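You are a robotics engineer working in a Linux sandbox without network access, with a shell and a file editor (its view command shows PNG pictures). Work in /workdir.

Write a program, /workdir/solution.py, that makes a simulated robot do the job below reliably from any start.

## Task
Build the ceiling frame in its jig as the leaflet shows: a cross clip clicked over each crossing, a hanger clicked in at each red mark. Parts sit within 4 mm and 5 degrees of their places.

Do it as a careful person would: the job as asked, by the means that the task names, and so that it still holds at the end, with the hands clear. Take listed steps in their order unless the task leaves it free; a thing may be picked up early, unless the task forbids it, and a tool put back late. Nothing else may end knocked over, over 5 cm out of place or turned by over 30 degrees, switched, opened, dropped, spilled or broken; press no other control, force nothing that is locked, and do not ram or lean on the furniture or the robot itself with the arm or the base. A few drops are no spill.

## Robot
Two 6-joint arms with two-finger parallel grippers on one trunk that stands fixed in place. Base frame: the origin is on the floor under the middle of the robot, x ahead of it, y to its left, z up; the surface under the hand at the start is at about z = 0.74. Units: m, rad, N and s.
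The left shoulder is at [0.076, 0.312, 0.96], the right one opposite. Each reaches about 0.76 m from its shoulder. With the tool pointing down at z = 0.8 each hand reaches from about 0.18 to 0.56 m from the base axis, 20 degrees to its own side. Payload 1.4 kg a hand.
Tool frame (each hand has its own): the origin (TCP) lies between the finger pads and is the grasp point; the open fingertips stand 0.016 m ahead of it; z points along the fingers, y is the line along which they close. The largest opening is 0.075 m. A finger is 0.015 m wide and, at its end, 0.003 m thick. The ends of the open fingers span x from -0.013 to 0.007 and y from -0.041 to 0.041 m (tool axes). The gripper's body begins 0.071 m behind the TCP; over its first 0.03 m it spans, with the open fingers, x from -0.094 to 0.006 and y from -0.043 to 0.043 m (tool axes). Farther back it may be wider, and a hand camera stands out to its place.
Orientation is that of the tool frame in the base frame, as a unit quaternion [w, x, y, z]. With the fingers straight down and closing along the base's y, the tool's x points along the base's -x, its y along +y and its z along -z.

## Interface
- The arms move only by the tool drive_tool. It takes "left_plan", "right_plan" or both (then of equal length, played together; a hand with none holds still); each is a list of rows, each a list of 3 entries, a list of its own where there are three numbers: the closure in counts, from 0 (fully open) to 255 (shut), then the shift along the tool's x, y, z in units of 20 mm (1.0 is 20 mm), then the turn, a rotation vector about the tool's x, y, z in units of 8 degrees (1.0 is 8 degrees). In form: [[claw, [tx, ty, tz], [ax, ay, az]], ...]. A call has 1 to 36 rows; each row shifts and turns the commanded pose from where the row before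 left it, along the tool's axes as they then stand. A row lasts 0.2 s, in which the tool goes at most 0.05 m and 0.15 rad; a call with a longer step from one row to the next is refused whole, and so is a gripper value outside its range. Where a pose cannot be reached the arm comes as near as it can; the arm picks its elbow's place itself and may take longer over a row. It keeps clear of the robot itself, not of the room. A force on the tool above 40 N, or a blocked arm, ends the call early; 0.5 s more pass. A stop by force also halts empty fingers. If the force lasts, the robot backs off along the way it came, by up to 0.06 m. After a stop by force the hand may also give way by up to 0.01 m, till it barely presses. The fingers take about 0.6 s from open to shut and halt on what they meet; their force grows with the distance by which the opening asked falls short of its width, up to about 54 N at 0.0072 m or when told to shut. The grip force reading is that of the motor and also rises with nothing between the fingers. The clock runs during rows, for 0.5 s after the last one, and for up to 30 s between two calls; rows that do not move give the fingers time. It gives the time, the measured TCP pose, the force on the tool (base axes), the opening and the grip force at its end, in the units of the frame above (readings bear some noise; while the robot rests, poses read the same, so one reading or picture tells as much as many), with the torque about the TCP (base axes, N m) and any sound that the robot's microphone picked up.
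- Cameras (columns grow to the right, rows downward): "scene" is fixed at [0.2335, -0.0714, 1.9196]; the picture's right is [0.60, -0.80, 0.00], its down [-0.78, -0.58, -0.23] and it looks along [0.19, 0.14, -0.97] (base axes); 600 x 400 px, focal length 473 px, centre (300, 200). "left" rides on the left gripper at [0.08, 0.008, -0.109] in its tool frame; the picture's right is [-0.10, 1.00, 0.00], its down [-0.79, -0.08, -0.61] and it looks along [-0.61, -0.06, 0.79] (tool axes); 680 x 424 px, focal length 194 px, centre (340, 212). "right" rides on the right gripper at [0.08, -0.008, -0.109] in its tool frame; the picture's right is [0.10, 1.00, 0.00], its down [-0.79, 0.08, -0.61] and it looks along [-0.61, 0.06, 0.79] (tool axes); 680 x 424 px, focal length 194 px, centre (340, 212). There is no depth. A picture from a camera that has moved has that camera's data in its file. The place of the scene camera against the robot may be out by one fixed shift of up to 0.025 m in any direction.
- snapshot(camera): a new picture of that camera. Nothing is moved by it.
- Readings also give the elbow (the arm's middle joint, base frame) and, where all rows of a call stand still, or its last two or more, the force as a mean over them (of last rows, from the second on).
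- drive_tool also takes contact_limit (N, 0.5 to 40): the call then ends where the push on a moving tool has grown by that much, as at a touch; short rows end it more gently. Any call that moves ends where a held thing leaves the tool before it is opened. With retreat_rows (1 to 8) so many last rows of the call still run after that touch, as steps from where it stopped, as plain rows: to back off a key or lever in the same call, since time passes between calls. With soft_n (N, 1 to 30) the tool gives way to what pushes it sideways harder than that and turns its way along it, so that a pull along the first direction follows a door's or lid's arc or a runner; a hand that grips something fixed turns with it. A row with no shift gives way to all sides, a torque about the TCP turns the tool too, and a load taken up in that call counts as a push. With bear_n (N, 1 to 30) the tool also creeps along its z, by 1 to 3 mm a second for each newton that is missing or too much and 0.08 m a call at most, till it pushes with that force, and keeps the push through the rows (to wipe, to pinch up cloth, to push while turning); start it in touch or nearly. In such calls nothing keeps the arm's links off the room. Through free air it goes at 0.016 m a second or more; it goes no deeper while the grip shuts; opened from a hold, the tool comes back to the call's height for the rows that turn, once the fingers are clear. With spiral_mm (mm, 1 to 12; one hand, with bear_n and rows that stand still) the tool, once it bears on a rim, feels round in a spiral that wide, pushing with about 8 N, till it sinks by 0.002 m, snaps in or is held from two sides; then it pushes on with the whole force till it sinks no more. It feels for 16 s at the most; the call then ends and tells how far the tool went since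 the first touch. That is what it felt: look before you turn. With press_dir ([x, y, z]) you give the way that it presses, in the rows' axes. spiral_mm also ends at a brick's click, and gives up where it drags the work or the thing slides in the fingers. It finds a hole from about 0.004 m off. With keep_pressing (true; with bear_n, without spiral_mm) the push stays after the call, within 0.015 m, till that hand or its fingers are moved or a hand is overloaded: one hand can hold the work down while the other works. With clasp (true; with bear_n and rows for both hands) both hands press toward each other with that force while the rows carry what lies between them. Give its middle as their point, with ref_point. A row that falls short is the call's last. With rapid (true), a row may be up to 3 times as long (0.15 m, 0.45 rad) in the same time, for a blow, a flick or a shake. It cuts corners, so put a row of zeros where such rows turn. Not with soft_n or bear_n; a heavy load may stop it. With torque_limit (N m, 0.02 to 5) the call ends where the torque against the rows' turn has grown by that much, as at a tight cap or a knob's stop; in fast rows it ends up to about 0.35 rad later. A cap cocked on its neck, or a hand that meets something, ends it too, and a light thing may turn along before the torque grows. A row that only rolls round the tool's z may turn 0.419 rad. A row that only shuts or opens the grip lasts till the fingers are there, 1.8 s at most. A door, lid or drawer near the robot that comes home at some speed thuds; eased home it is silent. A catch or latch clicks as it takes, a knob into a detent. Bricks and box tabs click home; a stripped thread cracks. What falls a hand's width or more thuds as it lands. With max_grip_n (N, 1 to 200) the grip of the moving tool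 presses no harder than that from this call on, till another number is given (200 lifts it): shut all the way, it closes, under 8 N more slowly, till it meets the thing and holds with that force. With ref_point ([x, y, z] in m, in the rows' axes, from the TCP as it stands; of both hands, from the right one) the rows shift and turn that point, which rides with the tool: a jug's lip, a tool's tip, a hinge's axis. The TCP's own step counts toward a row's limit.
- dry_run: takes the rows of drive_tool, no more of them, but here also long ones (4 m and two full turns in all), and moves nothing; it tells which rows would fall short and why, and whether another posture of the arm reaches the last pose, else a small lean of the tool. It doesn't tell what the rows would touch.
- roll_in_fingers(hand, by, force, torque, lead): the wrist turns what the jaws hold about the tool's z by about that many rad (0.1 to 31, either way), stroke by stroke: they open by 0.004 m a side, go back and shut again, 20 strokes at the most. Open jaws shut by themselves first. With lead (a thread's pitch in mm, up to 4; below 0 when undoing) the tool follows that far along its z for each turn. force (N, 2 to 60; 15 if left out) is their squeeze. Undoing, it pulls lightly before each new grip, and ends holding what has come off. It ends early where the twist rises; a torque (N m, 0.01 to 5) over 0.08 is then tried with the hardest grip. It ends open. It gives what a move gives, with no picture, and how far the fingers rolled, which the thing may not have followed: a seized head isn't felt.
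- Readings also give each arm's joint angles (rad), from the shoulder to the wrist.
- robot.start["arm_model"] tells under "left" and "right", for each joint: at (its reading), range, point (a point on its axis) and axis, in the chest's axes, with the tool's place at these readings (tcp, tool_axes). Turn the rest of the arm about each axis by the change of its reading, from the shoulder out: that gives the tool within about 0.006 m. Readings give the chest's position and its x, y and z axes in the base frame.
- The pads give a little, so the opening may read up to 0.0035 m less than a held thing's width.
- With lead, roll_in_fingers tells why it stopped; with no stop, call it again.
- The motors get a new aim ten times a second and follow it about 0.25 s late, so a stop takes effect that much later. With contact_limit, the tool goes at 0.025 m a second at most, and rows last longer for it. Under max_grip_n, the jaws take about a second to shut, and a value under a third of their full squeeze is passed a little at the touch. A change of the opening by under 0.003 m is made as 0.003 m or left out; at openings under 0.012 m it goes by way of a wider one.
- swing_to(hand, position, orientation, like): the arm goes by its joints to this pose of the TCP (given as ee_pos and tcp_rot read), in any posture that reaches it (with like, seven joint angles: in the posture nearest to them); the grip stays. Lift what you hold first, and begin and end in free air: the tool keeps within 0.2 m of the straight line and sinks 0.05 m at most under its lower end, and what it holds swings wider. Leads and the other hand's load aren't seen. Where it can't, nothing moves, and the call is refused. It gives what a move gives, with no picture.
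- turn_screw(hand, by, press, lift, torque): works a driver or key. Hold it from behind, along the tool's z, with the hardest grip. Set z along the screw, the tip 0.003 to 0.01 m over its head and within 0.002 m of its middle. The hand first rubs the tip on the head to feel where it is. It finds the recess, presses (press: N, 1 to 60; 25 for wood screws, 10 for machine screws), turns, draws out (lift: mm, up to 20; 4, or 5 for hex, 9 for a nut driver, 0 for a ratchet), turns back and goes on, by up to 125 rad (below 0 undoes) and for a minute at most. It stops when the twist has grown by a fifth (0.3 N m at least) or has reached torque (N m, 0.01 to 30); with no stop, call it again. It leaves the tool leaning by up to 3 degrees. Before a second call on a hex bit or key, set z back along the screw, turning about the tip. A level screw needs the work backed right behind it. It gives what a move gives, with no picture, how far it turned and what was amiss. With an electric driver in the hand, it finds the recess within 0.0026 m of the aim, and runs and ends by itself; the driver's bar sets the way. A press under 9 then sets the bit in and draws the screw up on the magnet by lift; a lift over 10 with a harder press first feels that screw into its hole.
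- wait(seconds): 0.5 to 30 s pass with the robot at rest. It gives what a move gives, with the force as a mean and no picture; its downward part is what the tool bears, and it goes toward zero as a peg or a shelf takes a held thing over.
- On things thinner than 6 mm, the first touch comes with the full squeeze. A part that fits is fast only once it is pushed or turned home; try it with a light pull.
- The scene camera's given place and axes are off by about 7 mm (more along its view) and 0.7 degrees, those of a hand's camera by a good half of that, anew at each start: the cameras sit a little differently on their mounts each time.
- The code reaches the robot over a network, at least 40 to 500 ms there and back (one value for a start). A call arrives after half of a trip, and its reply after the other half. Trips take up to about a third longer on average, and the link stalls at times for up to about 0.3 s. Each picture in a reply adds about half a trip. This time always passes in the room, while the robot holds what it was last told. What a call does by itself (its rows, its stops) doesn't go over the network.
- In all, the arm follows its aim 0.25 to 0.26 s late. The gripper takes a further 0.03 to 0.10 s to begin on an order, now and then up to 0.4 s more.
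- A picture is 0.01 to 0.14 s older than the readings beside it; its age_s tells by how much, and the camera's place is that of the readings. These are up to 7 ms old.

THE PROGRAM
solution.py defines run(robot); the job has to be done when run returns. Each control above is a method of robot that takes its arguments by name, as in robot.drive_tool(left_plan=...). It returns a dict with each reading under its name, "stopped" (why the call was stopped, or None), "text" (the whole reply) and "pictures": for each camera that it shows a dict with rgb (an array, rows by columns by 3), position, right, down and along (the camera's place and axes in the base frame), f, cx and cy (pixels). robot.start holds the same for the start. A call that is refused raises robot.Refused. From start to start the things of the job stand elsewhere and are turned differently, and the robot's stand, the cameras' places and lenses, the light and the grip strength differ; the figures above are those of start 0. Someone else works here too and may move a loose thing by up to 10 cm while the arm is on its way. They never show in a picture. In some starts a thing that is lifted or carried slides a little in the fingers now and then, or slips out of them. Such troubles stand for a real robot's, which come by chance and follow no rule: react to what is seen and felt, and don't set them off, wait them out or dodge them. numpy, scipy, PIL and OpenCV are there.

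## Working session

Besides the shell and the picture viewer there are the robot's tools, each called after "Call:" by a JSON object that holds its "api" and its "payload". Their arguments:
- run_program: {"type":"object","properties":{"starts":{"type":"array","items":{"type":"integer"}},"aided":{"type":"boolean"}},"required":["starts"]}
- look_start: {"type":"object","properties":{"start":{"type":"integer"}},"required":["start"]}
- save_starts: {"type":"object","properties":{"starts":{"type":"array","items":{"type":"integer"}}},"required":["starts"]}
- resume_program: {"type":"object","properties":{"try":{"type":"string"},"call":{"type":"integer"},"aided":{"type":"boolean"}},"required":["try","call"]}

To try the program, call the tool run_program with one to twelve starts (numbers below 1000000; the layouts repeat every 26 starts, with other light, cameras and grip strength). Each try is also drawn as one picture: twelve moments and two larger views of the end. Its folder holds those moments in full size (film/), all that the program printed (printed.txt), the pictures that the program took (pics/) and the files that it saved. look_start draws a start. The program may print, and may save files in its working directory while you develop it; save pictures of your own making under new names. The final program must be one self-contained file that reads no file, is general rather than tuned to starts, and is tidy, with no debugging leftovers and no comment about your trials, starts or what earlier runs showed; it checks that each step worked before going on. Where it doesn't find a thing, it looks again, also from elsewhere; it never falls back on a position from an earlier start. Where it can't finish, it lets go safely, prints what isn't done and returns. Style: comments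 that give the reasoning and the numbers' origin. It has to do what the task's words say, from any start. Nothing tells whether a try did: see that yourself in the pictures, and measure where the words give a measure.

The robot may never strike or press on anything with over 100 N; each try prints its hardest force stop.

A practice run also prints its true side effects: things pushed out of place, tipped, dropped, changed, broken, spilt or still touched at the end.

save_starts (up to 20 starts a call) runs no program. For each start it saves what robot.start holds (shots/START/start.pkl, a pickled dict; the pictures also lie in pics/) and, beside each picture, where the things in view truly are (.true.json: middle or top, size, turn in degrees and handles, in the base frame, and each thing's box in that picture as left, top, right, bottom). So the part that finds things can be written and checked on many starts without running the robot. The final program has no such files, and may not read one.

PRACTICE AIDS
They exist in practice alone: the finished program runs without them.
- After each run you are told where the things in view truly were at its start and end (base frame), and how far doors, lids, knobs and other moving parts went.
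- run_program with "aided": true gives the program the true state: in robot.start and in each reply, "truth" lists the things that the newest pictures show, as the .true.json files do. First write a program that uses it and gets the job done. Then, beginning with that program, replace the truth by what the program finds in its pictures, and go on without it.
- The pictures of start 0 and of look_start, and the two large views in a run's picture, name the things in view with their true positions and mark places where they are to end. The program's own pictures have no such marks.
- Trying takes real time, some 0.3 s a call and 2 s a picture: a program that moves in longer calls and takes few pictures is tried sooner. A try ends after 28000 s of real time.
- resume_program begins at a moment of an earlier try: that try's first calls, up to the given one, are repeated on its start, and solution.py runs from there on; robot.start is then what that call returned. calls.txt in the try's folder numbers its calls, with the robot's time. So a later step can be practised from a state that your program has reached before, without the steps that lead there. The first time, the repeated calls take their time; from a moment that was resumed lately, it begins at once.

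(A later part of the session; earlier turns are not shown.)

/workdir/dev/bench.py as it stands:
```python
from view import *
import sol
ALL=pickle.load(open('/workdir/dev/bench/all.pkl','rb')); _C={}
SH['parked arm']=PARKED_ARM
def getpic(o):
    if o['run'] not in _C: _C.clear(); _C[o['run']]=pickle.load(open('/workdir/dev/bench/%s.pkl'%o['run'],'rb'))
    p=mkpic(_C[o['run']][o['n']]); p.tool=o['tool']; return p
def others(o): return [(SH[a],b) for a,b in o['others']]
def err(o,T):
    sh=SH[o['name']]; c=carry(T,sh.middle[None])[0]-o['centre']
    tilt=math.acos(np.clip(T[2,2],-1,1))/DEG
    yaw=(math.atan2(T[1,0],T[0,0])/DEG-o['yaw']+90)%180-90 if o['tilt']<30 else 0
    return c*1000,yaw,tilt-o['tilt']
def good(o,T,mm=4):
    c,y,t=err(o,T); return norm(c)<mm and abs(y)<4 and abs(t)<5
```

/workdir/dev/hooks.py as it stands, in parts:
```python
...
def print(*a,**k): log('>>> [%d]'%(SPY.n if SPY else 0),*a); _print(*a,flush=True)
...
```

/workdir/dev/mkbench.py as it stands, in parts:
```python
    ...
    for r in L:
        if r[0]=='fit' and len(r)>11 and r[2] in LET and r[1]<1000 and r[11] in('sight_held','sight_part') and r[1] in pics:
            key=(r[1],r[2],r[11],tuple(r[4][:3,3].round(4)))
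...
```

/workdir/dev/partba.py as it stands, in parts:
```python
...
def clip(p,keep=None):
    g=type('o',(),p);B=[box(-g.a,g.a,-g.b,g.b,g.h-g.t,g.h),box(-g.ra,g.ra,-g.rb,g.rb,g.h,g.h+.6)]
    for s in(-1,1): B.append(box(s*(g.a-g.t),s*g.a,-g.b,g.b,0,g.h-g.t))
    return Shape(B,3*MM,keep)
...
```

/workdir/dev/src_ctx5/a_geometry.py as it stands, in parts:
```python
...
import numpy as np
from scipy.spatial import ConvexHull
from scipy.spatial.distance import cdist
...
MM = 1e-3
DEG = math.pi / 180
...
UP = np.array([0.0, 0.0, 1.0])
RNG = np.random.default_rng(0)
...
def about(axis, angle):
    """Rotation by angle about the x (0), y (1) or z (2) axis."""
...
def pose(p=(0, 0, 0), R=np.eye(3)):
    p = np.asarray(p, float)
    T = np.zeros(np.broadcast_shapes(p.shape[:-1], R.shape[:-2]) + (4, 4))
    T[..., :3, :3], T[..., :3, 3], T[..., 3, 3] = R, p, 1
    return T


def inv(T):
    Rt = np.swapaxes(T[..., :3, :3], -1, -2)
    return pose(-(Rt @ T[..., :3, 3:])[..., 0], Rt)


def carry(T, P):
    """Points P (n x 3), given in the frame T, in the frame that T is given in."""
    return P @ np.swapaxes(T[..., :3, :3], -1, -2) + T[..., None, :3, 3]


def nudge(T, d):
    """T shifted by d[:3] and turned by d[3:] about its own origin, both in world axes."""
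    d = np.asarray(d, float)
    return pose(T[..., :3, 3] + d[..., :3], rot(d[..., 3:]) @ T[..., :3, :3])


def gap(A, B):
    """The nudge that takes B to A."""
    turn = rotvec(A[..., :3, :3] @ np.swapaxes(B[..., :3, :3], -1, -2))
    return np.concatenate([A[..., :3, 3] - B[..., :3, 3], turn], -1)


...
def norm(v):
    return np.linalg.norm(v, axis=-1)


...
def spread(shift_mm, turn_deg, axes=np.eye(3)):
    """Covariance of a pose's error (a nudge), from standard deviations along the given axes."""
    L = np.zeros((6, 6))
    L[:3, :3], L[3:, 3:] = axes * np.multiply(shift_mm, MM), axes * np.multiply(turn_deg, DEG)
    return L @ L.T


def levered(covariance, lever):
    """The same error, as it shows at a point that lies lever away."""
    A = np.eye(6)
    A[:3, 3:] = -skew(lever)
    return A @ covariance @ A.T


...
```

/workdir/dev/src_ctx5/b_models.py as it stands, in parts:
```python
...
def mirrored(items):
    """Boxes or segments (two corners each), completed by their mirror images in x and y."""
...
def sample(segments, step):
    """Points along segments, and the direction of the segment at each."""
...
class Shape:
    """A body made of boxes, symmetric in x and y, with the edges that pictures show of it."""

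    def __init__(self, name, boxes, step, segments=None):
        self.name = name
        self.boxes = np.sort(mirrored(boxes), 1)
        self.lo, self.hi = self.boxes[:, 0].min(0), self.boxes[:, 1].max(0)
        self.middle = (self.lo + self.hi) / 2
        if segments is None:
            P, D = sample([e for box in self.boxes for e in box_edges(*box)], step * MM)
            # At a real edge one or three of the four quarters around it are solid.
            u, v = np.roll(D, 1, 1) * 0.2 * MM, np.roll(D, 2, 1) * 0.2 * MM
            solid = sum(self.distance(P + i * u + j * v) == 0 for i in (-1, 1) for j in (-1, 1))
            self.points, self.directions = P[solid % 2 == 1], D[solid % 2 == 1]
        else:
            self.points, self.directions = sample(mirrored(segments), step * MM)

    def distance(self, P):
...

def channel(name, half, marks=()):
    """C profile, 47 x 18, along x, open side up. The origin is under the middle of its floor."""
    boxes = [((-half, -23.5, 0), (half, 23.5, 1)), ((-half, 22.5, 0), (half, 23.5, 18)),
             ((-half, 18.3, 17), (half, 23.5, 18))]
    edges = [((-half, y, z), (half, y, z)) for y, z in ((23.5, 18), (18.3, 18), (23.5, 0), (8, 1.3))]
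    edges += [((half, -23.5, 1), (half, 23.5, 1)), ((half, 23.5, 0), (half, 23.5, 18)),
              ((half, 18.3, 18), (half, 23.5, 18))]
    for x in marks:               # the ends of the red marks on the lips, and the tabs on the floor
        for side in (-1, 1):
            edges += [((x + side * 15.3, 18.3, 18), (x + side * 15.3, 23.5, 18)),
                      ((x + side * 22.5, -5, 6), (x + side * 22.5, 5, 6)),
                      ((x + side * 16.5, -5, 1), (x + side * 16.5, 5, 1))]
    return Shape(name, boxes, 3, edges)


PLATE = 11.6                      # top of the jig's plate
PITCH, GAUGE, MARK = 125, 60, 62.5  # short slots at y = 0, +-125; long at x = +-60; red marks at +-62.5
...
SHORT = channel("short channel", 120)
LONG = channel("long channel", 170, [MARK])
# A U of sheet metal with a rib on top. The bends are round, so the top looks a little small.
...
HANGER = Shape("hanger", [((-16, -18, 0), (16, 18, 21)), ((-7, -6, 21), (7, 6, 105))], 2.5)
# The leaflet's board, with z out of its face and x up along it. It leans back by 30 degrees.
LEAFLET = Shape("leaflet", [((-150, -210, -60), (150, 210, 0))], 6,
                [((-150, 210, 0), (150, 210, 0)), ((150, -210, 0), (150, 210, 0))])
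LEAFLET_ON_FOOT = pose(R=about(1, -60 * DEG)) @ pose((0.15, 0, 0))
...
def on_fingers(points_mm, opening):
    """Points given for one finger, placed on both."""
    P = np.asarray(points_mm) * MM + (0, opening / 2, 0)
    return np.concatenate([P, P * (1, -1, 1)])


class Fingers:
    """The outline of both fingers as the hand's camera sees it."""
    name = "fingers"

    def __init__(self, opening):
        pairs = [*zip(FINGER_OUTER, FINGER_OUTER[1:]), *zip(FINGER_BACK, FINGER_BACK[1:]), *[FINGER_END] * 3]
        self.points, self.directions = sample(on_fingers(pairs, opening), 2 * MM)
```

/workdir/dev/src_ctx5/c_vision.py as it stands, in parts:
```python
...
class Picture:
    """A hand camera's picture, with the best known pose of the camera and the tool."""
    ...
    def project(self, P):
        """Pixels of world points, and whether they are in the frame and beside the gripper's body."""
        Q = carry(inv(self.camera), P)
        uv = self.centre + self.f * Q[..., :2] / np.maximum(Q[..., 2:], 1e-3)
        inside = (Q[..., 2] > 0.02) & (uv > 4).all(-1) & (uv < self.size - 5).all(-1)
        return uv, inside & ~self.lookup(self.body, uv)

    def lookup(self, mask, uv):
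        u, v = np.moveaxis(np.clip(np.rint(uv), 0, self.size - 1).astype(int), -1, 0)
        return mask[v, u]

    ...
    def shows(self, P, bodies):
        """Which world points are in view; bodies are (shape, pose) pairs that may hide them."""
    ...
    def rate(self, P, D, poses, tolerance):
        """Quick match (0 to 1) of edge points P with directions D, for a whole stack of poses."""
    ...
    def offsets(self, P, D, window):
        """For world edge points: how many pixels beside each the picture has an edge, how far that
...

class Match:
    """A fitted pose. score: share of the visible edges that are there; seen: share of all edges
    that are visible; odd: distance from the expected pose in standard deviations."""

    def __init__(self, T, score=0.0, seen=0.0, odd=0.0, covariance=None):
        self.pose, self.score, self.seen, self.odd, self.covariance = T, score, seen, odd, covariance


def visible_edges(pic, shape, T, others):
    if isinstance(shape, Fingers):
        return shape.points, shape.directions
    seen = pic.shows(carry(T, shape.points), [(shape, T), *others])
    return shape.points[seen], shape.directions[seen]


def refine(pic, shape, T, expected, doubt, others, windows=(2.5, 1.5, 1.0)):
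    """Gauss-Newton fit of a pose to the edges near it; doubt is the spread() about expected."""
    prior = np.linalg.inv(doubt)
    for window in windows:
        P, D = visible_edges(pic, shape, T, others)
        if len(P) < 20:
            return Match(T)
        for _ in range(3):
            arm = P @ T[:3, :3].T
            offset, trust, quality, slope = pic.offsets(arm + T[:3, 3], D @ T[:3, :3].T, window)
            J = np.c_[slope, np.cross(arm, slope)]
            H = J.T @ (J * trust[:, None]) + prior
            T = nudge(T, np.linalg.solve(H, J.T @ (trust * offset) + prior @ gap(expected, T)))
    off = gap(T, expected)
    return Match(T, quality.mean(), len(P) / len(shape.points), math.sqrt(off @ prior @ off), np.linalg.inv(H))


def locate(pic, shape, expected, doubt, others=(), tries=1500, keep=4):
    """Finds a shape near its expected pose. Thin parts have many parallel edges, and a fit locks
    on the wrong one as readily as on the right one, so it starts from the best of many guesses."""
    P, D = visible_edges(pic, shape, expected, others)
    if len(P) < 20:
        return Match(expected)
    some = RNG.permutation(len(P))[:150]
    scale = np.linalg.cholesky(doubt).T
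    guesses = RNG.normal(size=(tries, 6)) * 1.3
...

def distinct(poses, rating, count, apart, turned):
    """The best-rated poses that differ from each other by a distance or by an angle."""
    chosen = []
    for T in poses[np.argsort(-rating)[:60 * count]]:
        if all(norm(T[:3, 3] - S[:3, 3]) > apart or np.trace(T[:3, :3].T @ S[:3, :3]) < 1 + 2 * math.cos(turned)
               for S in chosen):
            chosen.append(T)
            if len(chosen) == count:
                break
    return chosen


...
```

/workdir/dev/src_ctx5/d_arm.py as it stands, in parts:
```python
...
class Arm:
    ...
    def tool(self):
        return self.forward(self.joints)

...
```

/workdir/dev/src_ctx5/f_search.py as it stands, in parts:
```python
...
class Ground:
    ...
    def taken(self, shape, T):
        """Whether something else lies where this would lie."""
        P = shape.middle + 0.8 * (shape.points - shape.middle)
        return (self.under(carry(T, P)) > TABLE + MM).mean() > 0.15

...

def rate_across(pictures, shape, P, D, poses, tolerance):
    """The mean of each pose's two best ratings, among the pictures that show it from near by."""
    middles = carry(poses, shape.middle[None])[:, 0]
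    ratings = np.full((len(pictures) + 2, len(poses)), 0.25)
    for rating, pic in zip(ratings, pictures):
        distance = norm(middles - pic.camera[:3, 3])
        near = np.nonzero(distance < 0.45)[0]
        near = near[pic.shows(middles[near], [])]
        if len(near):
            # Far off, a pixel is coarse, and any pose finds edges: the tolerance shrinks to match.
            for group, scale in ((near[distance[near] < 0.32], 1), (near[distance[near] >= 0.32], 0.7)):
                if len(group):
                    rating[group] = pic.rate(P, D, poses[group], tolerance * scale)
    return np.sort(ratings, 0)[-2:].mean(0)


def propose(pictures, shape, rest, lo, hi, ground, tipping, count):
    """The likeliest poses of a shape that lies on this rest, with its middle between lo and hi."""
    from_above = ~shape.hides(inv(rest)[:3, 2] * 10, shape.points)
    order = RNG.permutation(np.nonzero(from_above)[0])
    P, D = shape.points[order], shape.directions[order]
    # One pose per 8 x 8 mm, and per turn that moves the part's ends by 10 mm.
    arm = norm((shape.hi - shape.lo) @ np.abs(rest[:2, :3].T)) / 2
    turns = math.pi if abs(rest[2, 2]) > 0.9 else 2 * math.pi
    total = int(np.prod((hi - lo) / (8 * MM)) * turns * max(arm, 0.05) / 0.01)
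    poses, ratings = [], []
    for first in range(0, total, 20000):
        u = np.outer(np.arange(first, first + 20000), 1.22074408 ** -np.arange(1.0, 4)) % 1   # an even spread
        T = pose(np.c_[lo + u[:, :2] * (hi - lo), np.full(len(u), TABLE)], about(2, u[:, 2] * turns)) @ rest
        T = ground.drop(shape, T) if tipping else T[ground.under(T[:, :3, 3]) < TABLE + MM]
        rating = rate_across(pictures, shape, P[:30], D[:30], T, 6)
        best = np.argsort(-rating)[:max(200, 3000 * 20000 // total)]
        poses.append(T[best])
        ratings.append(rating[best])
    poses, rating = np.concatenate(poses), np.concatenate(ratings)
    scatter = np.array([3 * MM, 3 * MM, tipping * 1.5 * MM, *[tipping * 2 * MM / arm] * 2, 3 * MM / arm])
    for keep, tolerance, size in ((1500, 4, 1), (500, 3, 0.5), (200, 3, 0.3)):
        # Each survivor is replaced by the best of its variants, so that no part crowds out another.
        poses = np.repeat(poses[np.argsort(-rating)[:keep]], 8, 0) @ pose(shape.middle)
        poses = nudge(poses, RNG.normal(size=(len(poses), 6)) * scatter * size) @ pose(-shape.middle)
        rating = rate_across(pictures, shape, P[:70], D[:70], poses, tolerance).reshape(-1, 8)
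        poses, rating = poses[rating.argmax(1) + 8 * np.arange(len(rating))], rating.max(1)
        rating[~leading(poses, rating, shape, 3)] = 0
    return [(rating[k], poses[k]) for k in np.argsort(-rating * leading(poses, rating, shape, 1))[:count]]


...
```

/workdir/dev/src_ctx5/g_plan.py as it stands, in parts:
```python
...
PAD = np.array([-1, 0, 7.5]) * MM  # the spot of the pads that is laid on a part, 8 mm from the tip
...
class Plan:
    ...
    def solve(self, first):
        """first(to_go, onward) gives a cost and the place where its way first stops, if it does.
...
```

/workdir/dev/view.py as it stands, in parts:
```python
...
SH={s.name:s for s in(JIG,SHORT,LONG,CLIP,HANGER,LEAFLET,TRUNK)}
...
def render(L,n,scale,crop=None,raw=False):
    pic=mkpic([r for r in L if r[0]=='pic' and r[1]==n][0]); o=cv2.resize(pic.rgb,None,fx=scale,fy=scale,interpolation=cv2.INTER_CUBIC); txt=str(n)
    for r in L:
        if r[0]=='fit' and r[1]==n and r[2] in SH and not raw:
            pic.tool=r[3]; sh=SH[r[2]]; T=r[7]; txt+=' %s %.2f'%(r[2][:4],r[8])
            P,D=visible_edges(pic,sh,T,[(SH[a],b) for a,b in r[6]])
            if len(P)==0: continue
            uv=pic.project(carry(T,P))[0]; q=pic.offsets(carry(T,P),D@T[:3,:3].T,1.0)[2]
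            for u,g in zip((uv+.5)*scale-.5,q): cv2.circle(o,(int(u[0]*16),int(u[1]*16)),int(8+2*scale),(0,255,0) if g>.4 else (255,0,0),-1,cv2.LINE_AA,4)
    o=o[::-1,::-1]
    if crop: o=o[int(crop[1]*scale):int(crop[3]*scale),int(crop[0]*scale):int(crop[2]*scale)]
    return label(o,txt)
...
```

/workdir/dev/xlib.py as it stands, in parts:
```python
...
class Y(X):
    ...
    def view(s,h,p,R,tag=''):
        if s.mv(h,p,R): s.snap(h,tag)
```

View /workdir/v/a.png

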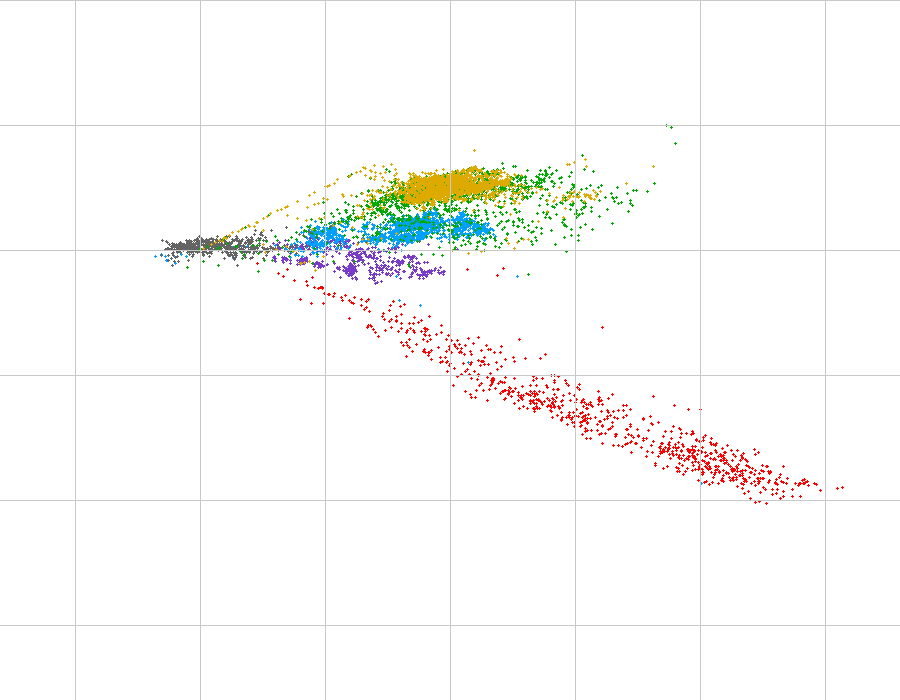

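```bash
cd /workdir && python - <<'EOF'
import re
def sub(path,a,b,cnt=1):
    s=open(path).read(); assert s.count(a)>=1,(path,a); assert cnt!=1 or s.count(a)==1,(path,a,s.count(a)); open(path,'w').write(s.replace(a,b))
sub('src/a_geometry.py','from scipy.spatial import ConvexHull','from scipy.spatial import ConvexHull, cKDTree')
B='src/b_models.py'
sub(B,'''    """A body made of boxes, symmetric in x and y, with the edges that pictures show of it."""

    def __init__(self, name, boxes, step, segments=None):
        self.name = name
''','''    """A body made of boxes, symmetric in x and y, with what pictures show of it.

    edges maps a weight to the segments that count so much in a match; without it, the boxes'
    own edges are taken. paint is a colour and the spots that have it."""

    def __init__(self, name, boxes, step, edges=None, paint=(None, ())):
        self.name, self.colour = name, paint[0]
        self.spots = mirrored((p, p) for p in paint[1]).reshape(-1, 2, 3)[:, 0]
''')
sub(B,'''        if segments is None:''','''        if edges is None:''')
sub(B,'''            self.points, self.directions = P[solid % 2 == 1], D[solid % 2 == 1]
        else:
            self.points, self.directions = sample(mirrored(segments), step * MM)
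''','''            groups = {1: (P[solid % 2 == 1], D[solid % 2 == 1])}
        else:
            groups = {weight: sample(mirrored(segments), step * MM) for weight, segments in edges.items()}
        self.points, self.directions = map(np.concatenate, zip(*groups.values()))
        self.weights = np.concatenate([np.full(len(P), weight) for weight, (P, D) in groups.items()])
''')
s=open(B).read()
a=s.index('def channel('); b=s.index('PLATE = 11.6')
s=s[:a]+'''# Colours: a layer of Picture.colour, the value at which it is surely not that colour, and that
# at which it surely is. In green excess, gold measures 0.25, wood 0.1, the table 0 and red -0.7.
GOLD, RED, GREY = (2, 0.1, 0.18), (2, -0.12, -0.24), (1, 0.6, 0.35)


def channel(name, half, mark=None):
    """C profile, 47 x 18, along x, open side up. The origin is under the middle of its floor.
    Few edges run across it, and only they tell its place lengthwise, so they count more."""
    boxes = [((-half, -23.5, 0), (half, 23.5, 1)), ((-half, 22.5, 0), (half, 23.5, 18)),
             ((-half, 18.3, 17), (half, 23.5, 18))]
    edges = {1: [((-half, y, z), (half, y, z)) for y, z in ((23.5, 18), (18.3, 18), (23.5, 0), (8, 1.3))],
             2: [((half, 23.5, 0), (half, 23.5, 18))],
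             5: [((half, -23.5, 1), (half, 23.5, 1)), ((half, 18.3, 18), (half, 23.5, 18))]}
    if mark is None:
        return Shape(name, boxes, 3, edges, (GREY, [(x, y, 1) for x in range(10, half, 25) for y in (0, 14)]))
    # The tabs on the floor beside each red mark, and the ends of the marks on the lips.
    edges[2] += [((mark + x, -5, z), (mark + x, 5, z)) for x, z in ((-22.5, 6), (-16.5, 1), (16.5, 1), (22.5, 6))]
    edges[15] = [((mark + x, 18.3, 18), (mark + x, 23.5, 18)) for x in (-15.3, 15.3)]
    return Shape(name, boxes, 3, edges, (RED, [(mark + x, 21, 18) for x in (-10, 0, 10)]))


'''+s[b:]
a=s.index('LONG = channel('); b=s.index('# The leaflet\'s board')
s=s[:a]+'''LONG = channel("long channel", 170, MARK)
# A U of sheet metal with a rib on top. The bends are round, so the top looks a little small.
CLIP = Shape("clip", [((-25, -17.6, 27.7), (25, 17.6, 28.6)), ((24.6, -17.9, 0), (24.8, 17.9, 27.7)),
                      ((-15.5, -3.6, 28.6), (15.5, 3.6, 29.6))], 2,
             {1: [((-25, 17.6, 28.6), (25, 17.6, 28.6)), ((25, -17.6, 28.6), (25, 17.6, 28.6)),
                  ((24.7, 18, 0), (24.7, 18, 27)), ((24.7, -18, 0), (24.7, 18, 0))],
              0.3: [((-15.5, 3.6, 29), (15.5, 3.6, 29)), ((15.5, -3.6, 29), (15.5, 3.6, 29))]},
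             (GOLD, [*[(x, y, 28) for x in (6, 18) for y in (0, 11)], *[(24.7, 9, z) for z in (8, 20)]]))
HANGER = Shape("hanger", [((-16, -18, 0), (16, 18, 21)), ((-7, -6, 21), (7, 6, 105))], 2.5,
               paint=(GREY, [(9, 10, 10), *[(0, 0, z) for z in range(35, 100, 15)]]))
'''+s[b:]
s=s.replace("[((-150, 210, 0), (150, 210, 0)), ((150, -210, 0), (150, 210, 0))])","{1: [((-150, 210, 0), (150, 210, 0)), ((150, -210, 0), (150, 210, 0))]})")
s=s.replace('''    name = "fingers"
''','''    name, colour = "fingers", None
''').replace('''2 * MM)''' if False else '''sample(on_fingers(pairs, opening), 2 * MM)''','''sample(on_fingers(pairs, opening), 2 * MM)
        self.weights = np.ones(len(self.points))''')
open(B,'w').write(s)
C='src/c_vision.py'
s=open(C).read()
a=s.index('class Match:'); b=s.index('def distinct(')
s=s[:a]+'''class Match:
    """A fitted pose. score: how well edges and colour match (0 to 1); seen: share of the edges
    that are in view; extent: how much outline that is; odd: distance from the expected pose in
    standard deviations."""

    def __init__(self, T, score=0.0, seen=0.0, extent=0.0, odd=0.0, covariance=None):
        self.pose, self.score, self.seen, self.extent = T, score, seen, extent
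        self.odd, self.covariance = odd, covariance


def visible_edges(pic, shape, T, others):
    """Points, directions and weights of the edges in view, and each point's share of its spot in
    the picture: a face seen edge-on lays all its edges on one line, and that counts only once."""
    if isinstance(shape, Fingers):
        return shape.points, shape.directions, shape.weights, shape.weights
    P = carry(T, shape.points)
    seen = pic.shows(P, [(shape, T), *others])
    uv = pic.project(P[seen])[0]
    crowd = cKDTree(uv).query_ball_point(uv, 2, return_length=True)
    return shape.points[seen], shape.directions[seen], shape.weights[seen], 1 / crowd


def colour_factor(pic, shape, T, others):
    """1 if most of the shape's spots have its colour, down to 0.55 if none has."""
    P = carry(T, shape.spots) if shape.colour else np.zeros((0, 3))
    uv = pic.project(P[pic.shows(P, others)])[0]
    if len(uv) < 3:
        return 1.0
    layer, no, yes = shape.colour
    has = np.clip((pic.lookup(pic.colour, uv)[:, layer] / pic.GRADES - no) / (yes - no), 0, 1)
    return 0.55 + 0.45 * min(1, np.maximum(has, 0.5 * pic.lookup(pic.glare, uv)).mean() / 0.6)


def refine(pic, shape, T, expected, doubt, others, windows=(2.5, 1.5, 1.0)):
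    """Gauss-Newton fit of a pose to the edges near it; doubt is the spread() about expected."""
    prior = np.linalg.inv(doubt)
    for window in windows:
        P, D, weight, share = visible_edges(pic, shape, T, others)
        if len(P) < 20:
            return Match(T)
        for _ in range(3):
            arm = P @ T[:3, :3].T
            offset, trust, quality, slope = pic.offsets(arm + T[:3, 3], D @ T[:3, :3].T, window)
            trust *= np.sqrt(weight * share)
            J = np.c_[slope, np.cross(arm, slope)]
            H = J.T @ (J * trust[:, None]) + prior
            T = nudge(T, np.linalg.solve(H, J.T @ (trust * offset) + prior @ gap(expected, T)))
    off = gap(T, expected)
    score = np.average(quality, weights=weight * share) * colour_factor(pic, shape, T, others)
    return Match(T, score, len(P) / len(shape.points), weight @ share, math.sqrt(off @ prior @ off), np.linalg.inv(H))


def best_of(matches, penalties):
    """Chance scores about 0.4. What a match has beyond that counts by the outline that it rests on."""
    most = max(m.extent for m in matches) + 1e-9
    return matches[np.argmax([(m.score - 0.4) * math.sqrt(m.extent / most) - p for m, p in zip(matches, penalties)])]


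def draw(weights, count):
    """Indices, in random order, each about as often as its weight says."""
    marks = (np.arange(count) + RNG.random()) / count * weights.sum()
    return RNG.permutation(np.searchsorted(np.cumsum(weights), marks))


def locate(pic, shape, expected, doubt, others=(), tries=1500, keep=4):
    """Finds a shape near its expected pose. Thin parts have many parallel edges, and a fit locks
    on the wrong one as readily as on the right one, so it starts from the best of many guesses."""
    P, D, weight, share = visible_edges(pic, shape, expected, others)
    if len(P) < 20:
        return Match(expected)
    some = draw(weight * share, min(150, len(P)))
    scale = np.linalg.cholesky(doubt).T
    guesses = RNG.normal(size=(tries, 6)) * 1.3
    for tolerance, scatter in ((5, 0.4), (3, 0.15), (2, 0)):
        rating = pic.rate(P[some], D[some], nudge(expected, guesses @ scale), tolerance)
        guesses = guesses[np.argsort(0.002 * norm(guesses) ** 2 - rating)]
        if scatter:
            guesses = np.repeat(guesses[:tries // 25], 15, 0)
            guesses += RNG.normal(size=guesses.shape) * scatter
    starts, outlines = [expected], [pic.project(carry(expected, P[some]))[0]]
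    for T in nudge(expected, guesses[:200] @ scale):
        outline = pic.project(carry(T, P[some]))[0]
        if len(starts) <= keep and norm(np.array(outlines) - outline).mean(1).min() > 2:
            starts.append(T)
            outlines.append(outline)
    matches = [refine(pic, shape, T, expected, doubt, others) for T in starts]
    return best_of(matches, [0.002 * m.odd ** 2 for m in matches])


'''+s[b:]
open(C,'w').write(s)
sub('src/f_search.py','''    order = RNG.permutation(np.nonzero(from_above)[0])''','''    order = draw(from_above * shape.weights, 70)''')
sub('src/f_search.py','''rate_across(pictures, shape, P[:70], D[:70], poses''','''rate_across(pictures, shape, P, D, poses''')
for f in('dev/util.py','dev/view.py'):
    s=open(f).read(); s=s.replace('P,D=visible_edges','P,D,*_=visible_edges'); open(f,'w').write(s)
EOF
python build.py; cd dev; export OMP_NUM_THREADS=1 OPENBLAS_NUM_THREADS=1; cat > b_held.py <<'EOF'
from bench import *
rng=np.random.default_rng(1)
def hdoubt(tool,T,mm,deg,skew=.7):
    askew=skew+deg/10
    return levered(spread((mm,.5+mm/20,mm),(askew,deg,askew),tool[:3,:3]),T[:3,3]-carry(tool,PAD[None])[0])+spread(.1,.05)
def fit(p,sh,T,ot,mm,deg):
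    ms=[]
    for mm,deg in((mm,deg),(10,10)):
        ms.append(locate(p,sh,T,hdoubt(p.tool,T,mm,deg),ot,1000+500*round(mm)))
        if ms[-1].score>0.72: break
    return best_of(ms,(0,.03)),ms
if __name__=='__main__':
  for nm in sys.argv[2:]:
    S=[o for o in ALL if o['name'].startswith(nm) and o['who']=='sight_held' and good(o,o['result'],3 if o['jig'] else 0)]
    S=S[::max(1,len(S)//int(sys.argv[1]))]; R={}
    t0=time.time()
    for o in S:
        p=getpic(o); sh=SH[o['name']]; ot=others(o); T0=o['result']; pad=p.tool@pose(PAD)
        for lab,mm,deg in(('none',0,0),('small',4,5),('large',10,12)):
            a=rng.uniform(0,6.3); d=pose((mm*MM*math.cos(a),0,mm*MM*math.sin(a)*(1 if nm in('clip','hanger') else .3)),about(1,deg*DEG*rng.uniform(-1,1)))
            m,ms=fit(p,sh,pad@d@inv(pad)@T0,ot,1.5,2)
            R.setdefault(lab,[]).append((good(o,m.pose,3.2),m.score,ms[0].score,len(ms),*np.r_[err(o,m.pose)]))
            if not good(o,m.pose,3.2): print('  ',lab,o['run'],o['n'],np.r_[err(o,m.pose)].round(),[(round(x.score,2),round(x.extent)) for x in ms])
    for lab,v in R.items():
        v=np.array(v); g=v[:,0]>0; print(nm,lab,g.sum(),len(v),'score',np.percentile(v[g,1],[0,5,25,50,95]),'wide',(v[:,3]>1).mean().round(2),'err',v[g,4:].mean(0),v[g,4:].std(0))
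    print('%.1fs each'%((time.time()-t0)/len(S)/3))
EOF
(python b_held.py 80 clip > /tmp/o1 &  python b_held.py 30 short long hanger > /tmp/o2; wait); cat /tmp/o1 /tmp/o2
```

```text
   large 016_start10 548 [-3.  0.  1.  0. -0.] [(np.float64(0.88), 91)]
   large 016_start2 212 [-3.  1.  1. -0.  0.] [(np.float64(0.78), 89)]
   large 016_start2 409 [-0.  2. -3. -1.  2.] [(np.float64(0.88), 86)]
   large 016_start2 601 [ 0. -0. -3. -2.  6.] [(np.float64(0.81), 63)]
   large 016_start2 872 [ 2.  1. -3. -0.  0.] [(np.float64(0.88), 95)]
   large 016_start3 300 [ 0. -2. -3.  1. -2.] [(np.float64(0.87), 90)]
   large 016_start3 350 [-0. -4.  4. -2.  1.] [(np.float64(0.83), 80)]
   large 016_start6 501 [-0.  2. -3. -0. -2.] [(np.float64(0.9), 102)]
   large 016_start6 551 [-3. -0.  2. -0.  1.] [(np.float64(0.83), 84)]
clip none 99 99 score [0.64 0.77 0.85 0.89 0.93] wide 0.03 err [-0.06 -0.   -0.22 -0.14 -0.81] [0.68 0.67 0.74 0.86 1.17]
clip small 99 99 score [0.64 0.77 0.86 0.88 0.93] wide 0.03 err [-0.06  0.04 -0.26 -0.14 -0.71] [0.73 0.72 0.86 0.86 1.22]
clip large 90 99 score [0.64 0.76 0.85 0.87 0.91] wide 0.18 err [-0.05  0.05 -0.42 -0.12 -0.51] [0.72 0.99 1.14 0.85 1.23]
0.1s each
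   large 015_start18 56 [-5.  0.  0.  0.  0.] [(np.float64(0.87), 411)]
   large 015_start18 75 [ 3. -0. -2. -0.  1.] [(np.float64(0.86), 390)]
   large 015_start18 82 [-6.  1. -1. -0. -1.] [(np.float64(0.83), 323)]
   large 015_start22 56 [ 4. -0.  0. -0. -0.] [(np.float64(0.83), 345)]
   large 016_start6 61 [-14.   1.   1.   0.  -1.] [(np.float64(0.79), 418)]
short none 37 37 score [0.79 0.81 0.83 0.87 0.91] wide 0.0 err [-0.58 -0.14 -0.08 -0.11 -0.38] [0.75 0.35 0.57 0.21 0.54]
short small 37 37 score [0.8  0.81 0.83 0.87 0.91] wide 0.0 err [-0.26 -0.14 -0.08 -0.11 -0.37] [0.75 0.34 0.54 0.21 0.53]
short large 32 37 score [0.77 0.79 0.82 0.87 0.91] wide 0.16 err [-0.19 -0.17 -0.14 -0.12 -0.32] [0.82 0.35 0.65 0.22 0.59]
0.2s each
   large 016_start10 278 [ 2.  2. -1. -1.  0.] [(np.float64(0.72), 535)]
long none 36 36 score [0.68 0.7  0.73 0.75 0.81] wide 0.17 err [-0.03  0.06 -0.48  0.04 -0.11] [0.42 0.81 0.48 0.26 0.42]
long small 36 36 score [0.68 0.7  0.73 0.75 0.81] wide 0.17 err [-0.02  0.16 -0.52  0.04 -0.11] [0.41 0.84 0.48 0.26 0.43]
long large 35 36 score [0.68 0.7  0.73 0.76 0.81] wide 0.61 err [-0.02  0.24 -0.6   0.06 -0.11] [0.42 0.81 0.53 0.24 0.42]
0.2s each
   large 015_start18 160 [-4. -0.  3.  0. -1.] [(np.float64(0.83), 115)]
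   large 015_start18 197 [ 2. -1. -4.  0.  0.] [(np.float64(0.86), 100)]
   small 015_start18 242 [ 1. -0. -3.  0.  0.] [(np.float64(0.8), 106)]
   large 015_start18 353 [ 3. -0. -6.  0.  2.] [(np.float64(0.83), 85)]
   large 016_start1 585 [-0. -3. -5. -0.  1.] [(np.float64(0.83), 105)]
   large 016_start1 589 [ 5.  0. -4.  0. 11.] [(np.float64(0.82), 110)]
   small 016_start1 635 [ 1. -0. -3. -1.  1.] [(np.float64(0.88), 86)]
   large 016_start1 635 [ 0. -0. -7. -0.  5.] [(np.float64(0.77), 81)]
   large 016_start1 708 [-1.  2. -2.  1.  0.] [(np.float64(0.83), 93)]
   small 016_start3 474 [-1.  0. -4.  0.  0.] [(np.float64(0.83), 50)]
   large 016_start3 546 [-1. -3.  2.  0. -1.] [(np.float64(0.82), 56)]
   large 016_start3 668 [ 0. -6.  5.  1.  3.] [(np.float64(0.81), 97)]
   small 016_start3 673 [-0. -3.  2.  1. -0.] [(np.float64(0.81), 86)]
   large 016_start7 395 [-0. -2. -3. -0.  1.] [(np.float64(0.76), 79)]
   large 016_start7 441 [2. 0. 2. 0. 6.] [(np.float64(0.73), 104)]
   small 016_start7 447 [-2.  1.  2.  0. -0.] [(np.float64(0.87), 108)]
   small 016_start7 453 [-2.  0.  3.  0. -0.] [(np.float64(0.86), 109)]
   large 016_start7 453 [-5.  0.  0. -0.  7.] [(np.float64(0.81), 97)]
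   large 016_start7 457 [ 1. -0.  4. -0.  5.] [(np.float64(0.79), 105)]
   large 016_start7 464 [ 2.  0.  2. -0.  6.] [(np.float64(0.85), 93)]
   small 016_start7 555 [ 1.  1. -3.  1.  1.] [(np.float64(0.89), 76)]
   large 016_start7 559 [ 0.  2.  3. -0. -0.] [(np.float64(0.75), 123)]
   large 016_start7 566 [-0. -2. -4. -0.  2.] [(np.float64(0.75), 75)]
hanger none 39 39 score [0.78 0.81 0.83 0.85 0.9 ] wide 0.0 err [-0.24  0.12 -0.28  0.05  0.01] [0.67 0.94 1.04 0.59 0.69]
hanger small 32 39 score [0.8  0.8  0.82 0.85 0.91] wide 0.0 err [-0.24  0.36 -0.11  0.03  0.14] [0.67 1.05 1.16 0.63 0.7 ]
hanger large 23 39 score [0.79 0.8  0.82 0.84 0.9 ] wide 0.49 err [-0.23  0.13 -0.09  0.07  0.12] [0.74 1.01 1.32 0.73 0.66]
0.1s each
```

```bash
cd /workdir/dev; export OMP_NUM_THREADS=1 OPENBLAS_NUM_THREADS=1; python - <<'EOF'
s=open('b_held.py').read()
s=s.replace("""        if ms[-1].score>0.72: break
    return best_of(ms,(0,.03)),ms""","""    m=best_of(ms,(0,.015))
    if m is ms[1]: m=locate(p,sh,m.pose,hdoubt(p.tool,m.pose,4,5),ot,1500); ms.append(m)
    return m,ms""").replace("(v[:,3]>1)","(v[:,3]>2)").replace("(round(x.score,2),round(x.extent))","(round(float(x.score),2),round(x.extent))")
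open('b_held.py','w').write(s)
EOF
cat > b_part.py <<'EOF'
from bench import *
rng=np.random.default_rng(1)
for nm in sys.argv[2:]:
    S=[o for o in ALL if o['name'].startswith(nm) and o['who']=='sight_part' and good(o,o['result'],3 if o['jig'] else 7) and o['score']>.55]
    S=S[::max(1,len(S)//int(sys.argv[1]))]; R={}
    for o in S:
        p=getpic(o); sh=SH[o['name']]; ot=others(o); T0=o['result']
        doubt=spread((5,5,1.5),(.6,.6,4))
        for lab in('none','along','any'):
            d={'none':np.zeros(6),'along':np.r_[T0[:3,:3]@(UP if nm=='hanger' and T0[2,2]<.5 else np.eye(3)[0])*(1,1,0)*rng.uniform(.015,.08)*rng.choice([-1,1]),0,0,0],
               'any':np.r_[about(2,rng.uniform(0,6.3))[:,0]*rng.uniform(.015,.1),0,0,rng.normal()*.2]}[lab]
            m=locate(p,sh,nudge(T0,d),doubt,ot,1300,2); e=gap(m.pose,T0); ok=norm(e[:3])<3.5*MM and norm(e[3:])<4*DEG
            R.setdefault(lab,[]).append((ok,m.score,m.seen,o['centre'][2]>.757 and nm!='hanger'))
            if (lab=='none' and (not ok or m.score<.6)) or (not ok and m.score>.66): print('  ',lab,o['run'],o['n'],(e/np.repeat([MM,DEG],3)).round(),round(m.score,2),round(m.seen,2))
    for lab,v in R.items():
        v=np.array(v); g=v[:,0]>0; print(nm,lab,g.sum(),len(v),'right',np.percentile(v[g,1],[0,5,25,50,95]) if g.any() else '','wrong',np.percentile(v[~g,1],[50,75,95,100]) if (~g).any() else '')
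EOF
(python b_held.py 40 clip short long hanger > /tmp/o1 &  python b_part.py 60 clip short long hanger > /tmp/o2; wait); cat /tmp/o1 /tmp/o2
```

```text
clip none 43 43 score [0.64 0.75 0.86 0.89 0.93] wide 0.05 err [-0.06  0.02 -0.22 -0.14 -1.07] [0.67 0.55 0.65 0.75 1.06]
clip small 43 43 score [0.65 0.75 0.85 0.89 0.92] wide 0.12 err [-0.07  0.02 -0.22 -0.13 -0.95] [0.69 0.7  0.79 0.79 1.08]
clip large 43 43 score [0.64 0.75 0.86 0.89 0.91] wide 0.7 err [-0.03 -0.11 -0.23 -0.17 -0.9 ] [0.68 0.74 0.79 0.8  1.23]
0.2s each
   large 015_start15 349 [ 8.  0. -0.  0. -1.] [(0.89, 313), (0.89, 314)]
   small 015_start18 56 [-3.  0.  0. -0. -0.] [(0.87, 411), (0.87, 412)]
   large 015_start18 82 [-5.  1.  0. -0. -0.] [(0.87, 386), (0.88, 384)]
   large 015_start22 54 [6. 0. 0. 0. 1.] [(0.8, 345), (0.81, 358)]
   small 015_start22 58 [-4. -1.  0. -0. -1.] [(0.85, 373), (0.85, 388)]
   large 015_start22 58 [ 5. -0. -0. -0. -1.] [(0.83, 346), (0.83, 346)]
   large 015_start22 118 [-7. -0.  1.  0.  1.] [(0.83, 382), (0.84, 380)]
short none 56 56 score [0.78 0.8  0.84 0.87 0.92] wide 0.02 err [-0.53 -0.21 -0.14 -0.04 -0.26] [0.74 0.45 0.55 0.22 0.59]
short small 54 56 score [0.78 0.8  0.84 0.87 0.92] wide 0.0 err [-0.28 -0.2  -0.14 -0.04 -0.24] [0.76 0.44 0.56 0.22 0.58]
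short large 51 56 score [0.78 0.8  0.85 0.88 0.92] wide 0.38 err [-0.35 -0.21 -0.15 -0.04 -0.24] [0.64 0.45 0.59 0.21 0.57]
0.4s each
long none 36 36 score [0.7  0.7  0.73 0.76 0.81] wide 0.06 err [-0.03  0.08 -0.52  0.04 -0.12] [0.42 0.81 0.49 0.26 0.42]
long small 36 36 score [0.69 0.7  0.74 0.75 0.81] wide 0.03 err [-0.03  0.15 -0.51  0.04 -0.11] [0.41 0.8  0.46 0.26 0.42]
long large 36 36 score [0.7  0.71 0.74 0.75 0.81] wide 0.58 err [-0.03  0.13 -0.55  0.04 -0.11] [0.42 0.85 0.49 0.26 0.42]
0.5s each
   large 015_start18 199 [ 3.  0. -6. -0.  2.] [(0.86, 104), (0.86, 100)]
   small 015_start18 201 [ 1.  1. -4.  0.  1.] [(0.88, 104), (0.88, 104)]
   large 015_start18 246 [-4. -0.  2.  0.  3.] [(0.85, 109), (0.88, 91)]
   small 016_start1 627 [ 1.  0. -4. -1.  1.] [(0.86, 98), (0.87, 97)]
   large 016_start1 631 [ 2. -0. -0.  0.  6.] [(0.79, 96), (0.84, 93), (0.85, 93)]
   small 016_start1 705 [ 1. -3.  2. -0. -1.] [(0.83, 97), (0.83, 94)]
   large 016_start1 705 [ 1. -5.  3. -0.  0.] [(0.81, 110), (0.84, 99)]
   large 016_start3 456 [ 0. -3.  4.  0. -1.] [(0.83, 119), (0.82, 100)]
   small 016_start3 668 [ 0. -3.  2.  0.  1.] [(0.82, 72), (0.83, 81), (0.83, 81)]
   large 016_start3 668 [ 0. -3.  2.  0.  1.] [(0.6, 80), (0.82, 79), (0.83, 81)]
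   small 016_start7 447 [-2.  1.  3.  0. -0.] [(0.88, 107), (0.89, 109), (0.88, 108)]
   large 016_start7 464 [-2.  0.  3. -0. -0.] [(0.78, 119), (0.88, 107), (0.88, 108)]
   large 016_start7 500 [-0.  3.  2. -0.  1.] [(0.81, 123), (0.83, 92)]
   large 016_start7 559 [ 0.  4.  2. -0.  1.] [(0.81, 129), (0.81, 122)]
hanger none 77 77 score [0.8  0.81 0.83 0.86 0.92] wide 0.32 err [-0.29  0.15 -0.17  0.05 -0.16] [0.71 1.   1.1  0.57 0.67]
hanger small 72 77 score [0.79 0.81 0.83 0.86 0.92] wide 0.42 err [-0.29  0.14 -0.23  0.07 -0.05] [0.87 1.02 1.25 0.58 0.81]
hanger large 68 77 score [0.76 0.81 0.83 0.86 0.92] wide 0.83 err [-0.27  0.18 -0.22  0.08  0.  ] [0.75 1.01 1.23 0.6  0.84]
0.2s each
   any 016_start1 277 [ 2.  5. -1.  1.  0. -0.] 0.85 0.76
   any 016_start2 844 [ 28. -19.  -3.  -1.  -1. -17.] 0.67 0.56
   none 016_start6 843 [13. -3. -0.  0.  0.  1.] 0.55 0.52
clip none 79 80 right [0.61 0.79 0.86 0.89 0.93] wrong [0.55 0.55 0.55 0.55]
clip along 12 80 right [0.83 0.85 0.88 0.9  0.92] wrong [0.26 0.39 0.56 0.62]
clip any 10 80 right [0.81 0.83 0.88 0.89 0.92] wrong [0.19 0.26 0.51 0.85]
   along 015_start15 48 [72.  1.  0. -0.  0.  0.] 0.71 0.55
   along 015_start15 149 [-54.  -2.   0.  -0.  -0.   0.] 0.82 0.53
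   along 015_start15 340 [74. -0.  0. -0.  0.  0.] 0.66 0.49
   any 015_start22 83 [-45.   1.   0.  -0.  -0.   0.] 0.72 0.53
   along 016_start1 237 [-21.   0.  -0.  -0.   0.  -0.] 0.81 0.34
   along 016_start1 404 [60. -1. -0. -0.  0.  0.] 0.94 0.21
   along 016_start1 442 [-33.  -0.  -2.  -0.  -1.   0.] 0.72 0.24
   any 016_start1 442 [20. -1. -0. -0.  0.  0.] 0.81 0.32
   along 016_start10 144 [80. -4.  0. -0.  0. -0.] 0.96 0.28
   along 016_start10 585 [-57.   5.  -1.  -0.   0.  -0.] 0.85 0.16
   along 016_start10 625 [20. -2. -0. -0.  0. -0.] 0.79 0.28
   along 016_start2 322 [54.  1.  4.  0. -1.  0.] 0.78 0.16
   along 016_start22 385 [-25.   0.  -2.   1.  -0.   0.] 0.71 0.31
   along 016_start22 523 [30.  0. -2. -1.  1. -0.] 0.74 0.31
   any 016_start22 523 [27.  1. -1. -0. -0.  0.] 0.72 0.35
   any 016_start3 192 [31. -1. -2. -0.  1. -1.] 0.77 0.29
   along 016_start3 304 [29. -0. -1. -0.  1. -0.] 0.74 0.29
   any 016_start3 304 [-21.  -0.  -1.  -0.  -0.  -0.] 0.78 0.3
   along 016_start3 343 [-46.  -0.   0.  -0.   0.   0.] 0.7 0.35
   along 016_start6 52 [-21.  -0.  -0.  -0.  -0.   0.] 0.69 0.61
   any 016_start6 52 [-59.  -1.  -1.  -0.  -1.   0.] 0.71 0.54
   none 016_start6 208 [ 0.  0.  0.  0.  0. -0.] 0.59 0.21
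   along 016_start6 287 [-22.   0.  -1.  -0.  -0.   0.] 0.7 0.34
   along 016_start6 495 [29. -1. -0.  0.  1.  0.] 0.77 0.35
   along 016_start6 547 [35. -3. -0. -0.  1. -3.] 0.75 0.2
   along 016_start6 654 [-19.   0.   0.   0.  -0.  -0.] 0.66 0.3
   along 016_start6 934 [41. -2. -0. -0.  0. -3.] 0.84 0.12
   any 016_start6 987 [ 8. -1.  1. -0. -0.  0.] 0.68 0.47
   any 016_start7 73 [39.  1.  1. -0.  0. -0.] 0.68 0.69
   along 016_start7 245 [20. -0. -1. -1.  0.  0.] 0.8 0.37
short none 67 67 right [0.59 0.63 0.79 0.83 0.93] wrong 
short along 4 67 right [0.8  0.81 0.85 0.86 0.93] wrong [0.6  0.7  0.83 0.96]
short any 3 67 right [0.62 0.64 0.7  0.78 0.91] wrong [0.38 0.54 0.72 0.81]
   none 016_start1 308 [ 0. -4.  1.  0. -0. -0.] 0.78 0.35
   along 016_start1 308 [ 0. -4.  1.  0. -0. -0.] 0.78 0.35
   none 016_start1 319 [ 0. -3.  2.  1. -0. -0.] 0.81 0.36
   along 016_start1 705 [ -1. -77.  -1.  -0.   0.   0.] 0.68 0.12
   any 016_start10 507 [ 3. 26. -1. -0. -0. -0.] 0.68 0.57
   any 016_start10 551 [ -5. -68.  -1.   0.  -0.   0.] 0.68 0.45
   along 016_start2 113 [26.  1. -1.  1.  0.  0.] 0.73 0.52
   along 016_start2 578 [ 0. 22. -3.  1.  0. -0.] 0.72 0.31
   along 016_start22 638 [  3. -60.  -0.  -0.   0.   0.] 0.77 0.14
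   none 016_start3 335 [ 0. -3.  2.  0. -0. -0.] 0.8 0.33
   along 016_start3 452 [-7. 50. -1. -0.  0.  3.] 0.78 0.12
   along 016_start7 114 [-6. -0.  1. -0. -1.  0.] 0.67 0.59
   along 016_start7 350 [  0. -63.  -1.   1.  -0.   0.] 0.82 0.18
   along 016_start7 397 [ -1. -62.  -1.  -0.   0.  -0.] 0.84 0.14
   along 016_start7 557 [  0. -27.   0.   0.  -0.   0.] 0.85 0.14
long none 71 74 right [0.65 0.69 0.77 0.79 0.86] wrong [0.8  0.81 0.81 0.81]
long along 4 74 right [0.78 0.78 0.78 0.8  0.82] wrong [0.41 0.57 0.78 0.85]
long any 6 74 right [0.77 0.77 0.78 0.8  0.89] wrong [0.26 0.32 0.55 0.68]
   any 016_start1 539 [-6. -5.  3. -0.  1. -0.] 0.7 0.66
   none 016_start1 575 [ 8.  2.  1.  0.  0. -0.] 0.79 0.28
   none 016_start3 526 [-1.  0. -0. -0. -0.  0.] 0.57 0.38
   none 016_start3 590 [-0. -0.  0. -0. -0.  0.] 0.56 0.49
   any 016_start7 326 [68. 24.  0.  0. -1. -6.] 0.86 0.71
hanger none 61 62 right [0.56 0.73 0.83 0.87 0.92] wrong [0.79 0.79 0.79 0.79]
hanger along 20 62 right [0.56 0.76 0.85 0.88 0.92] wrong [0.39 0.5  0.61 0.64]
hanger any 7 62 right [0.75 0.77 0.83 0.86 0.9 ] wrong [0.27 0.42 0.61 0.86]
```

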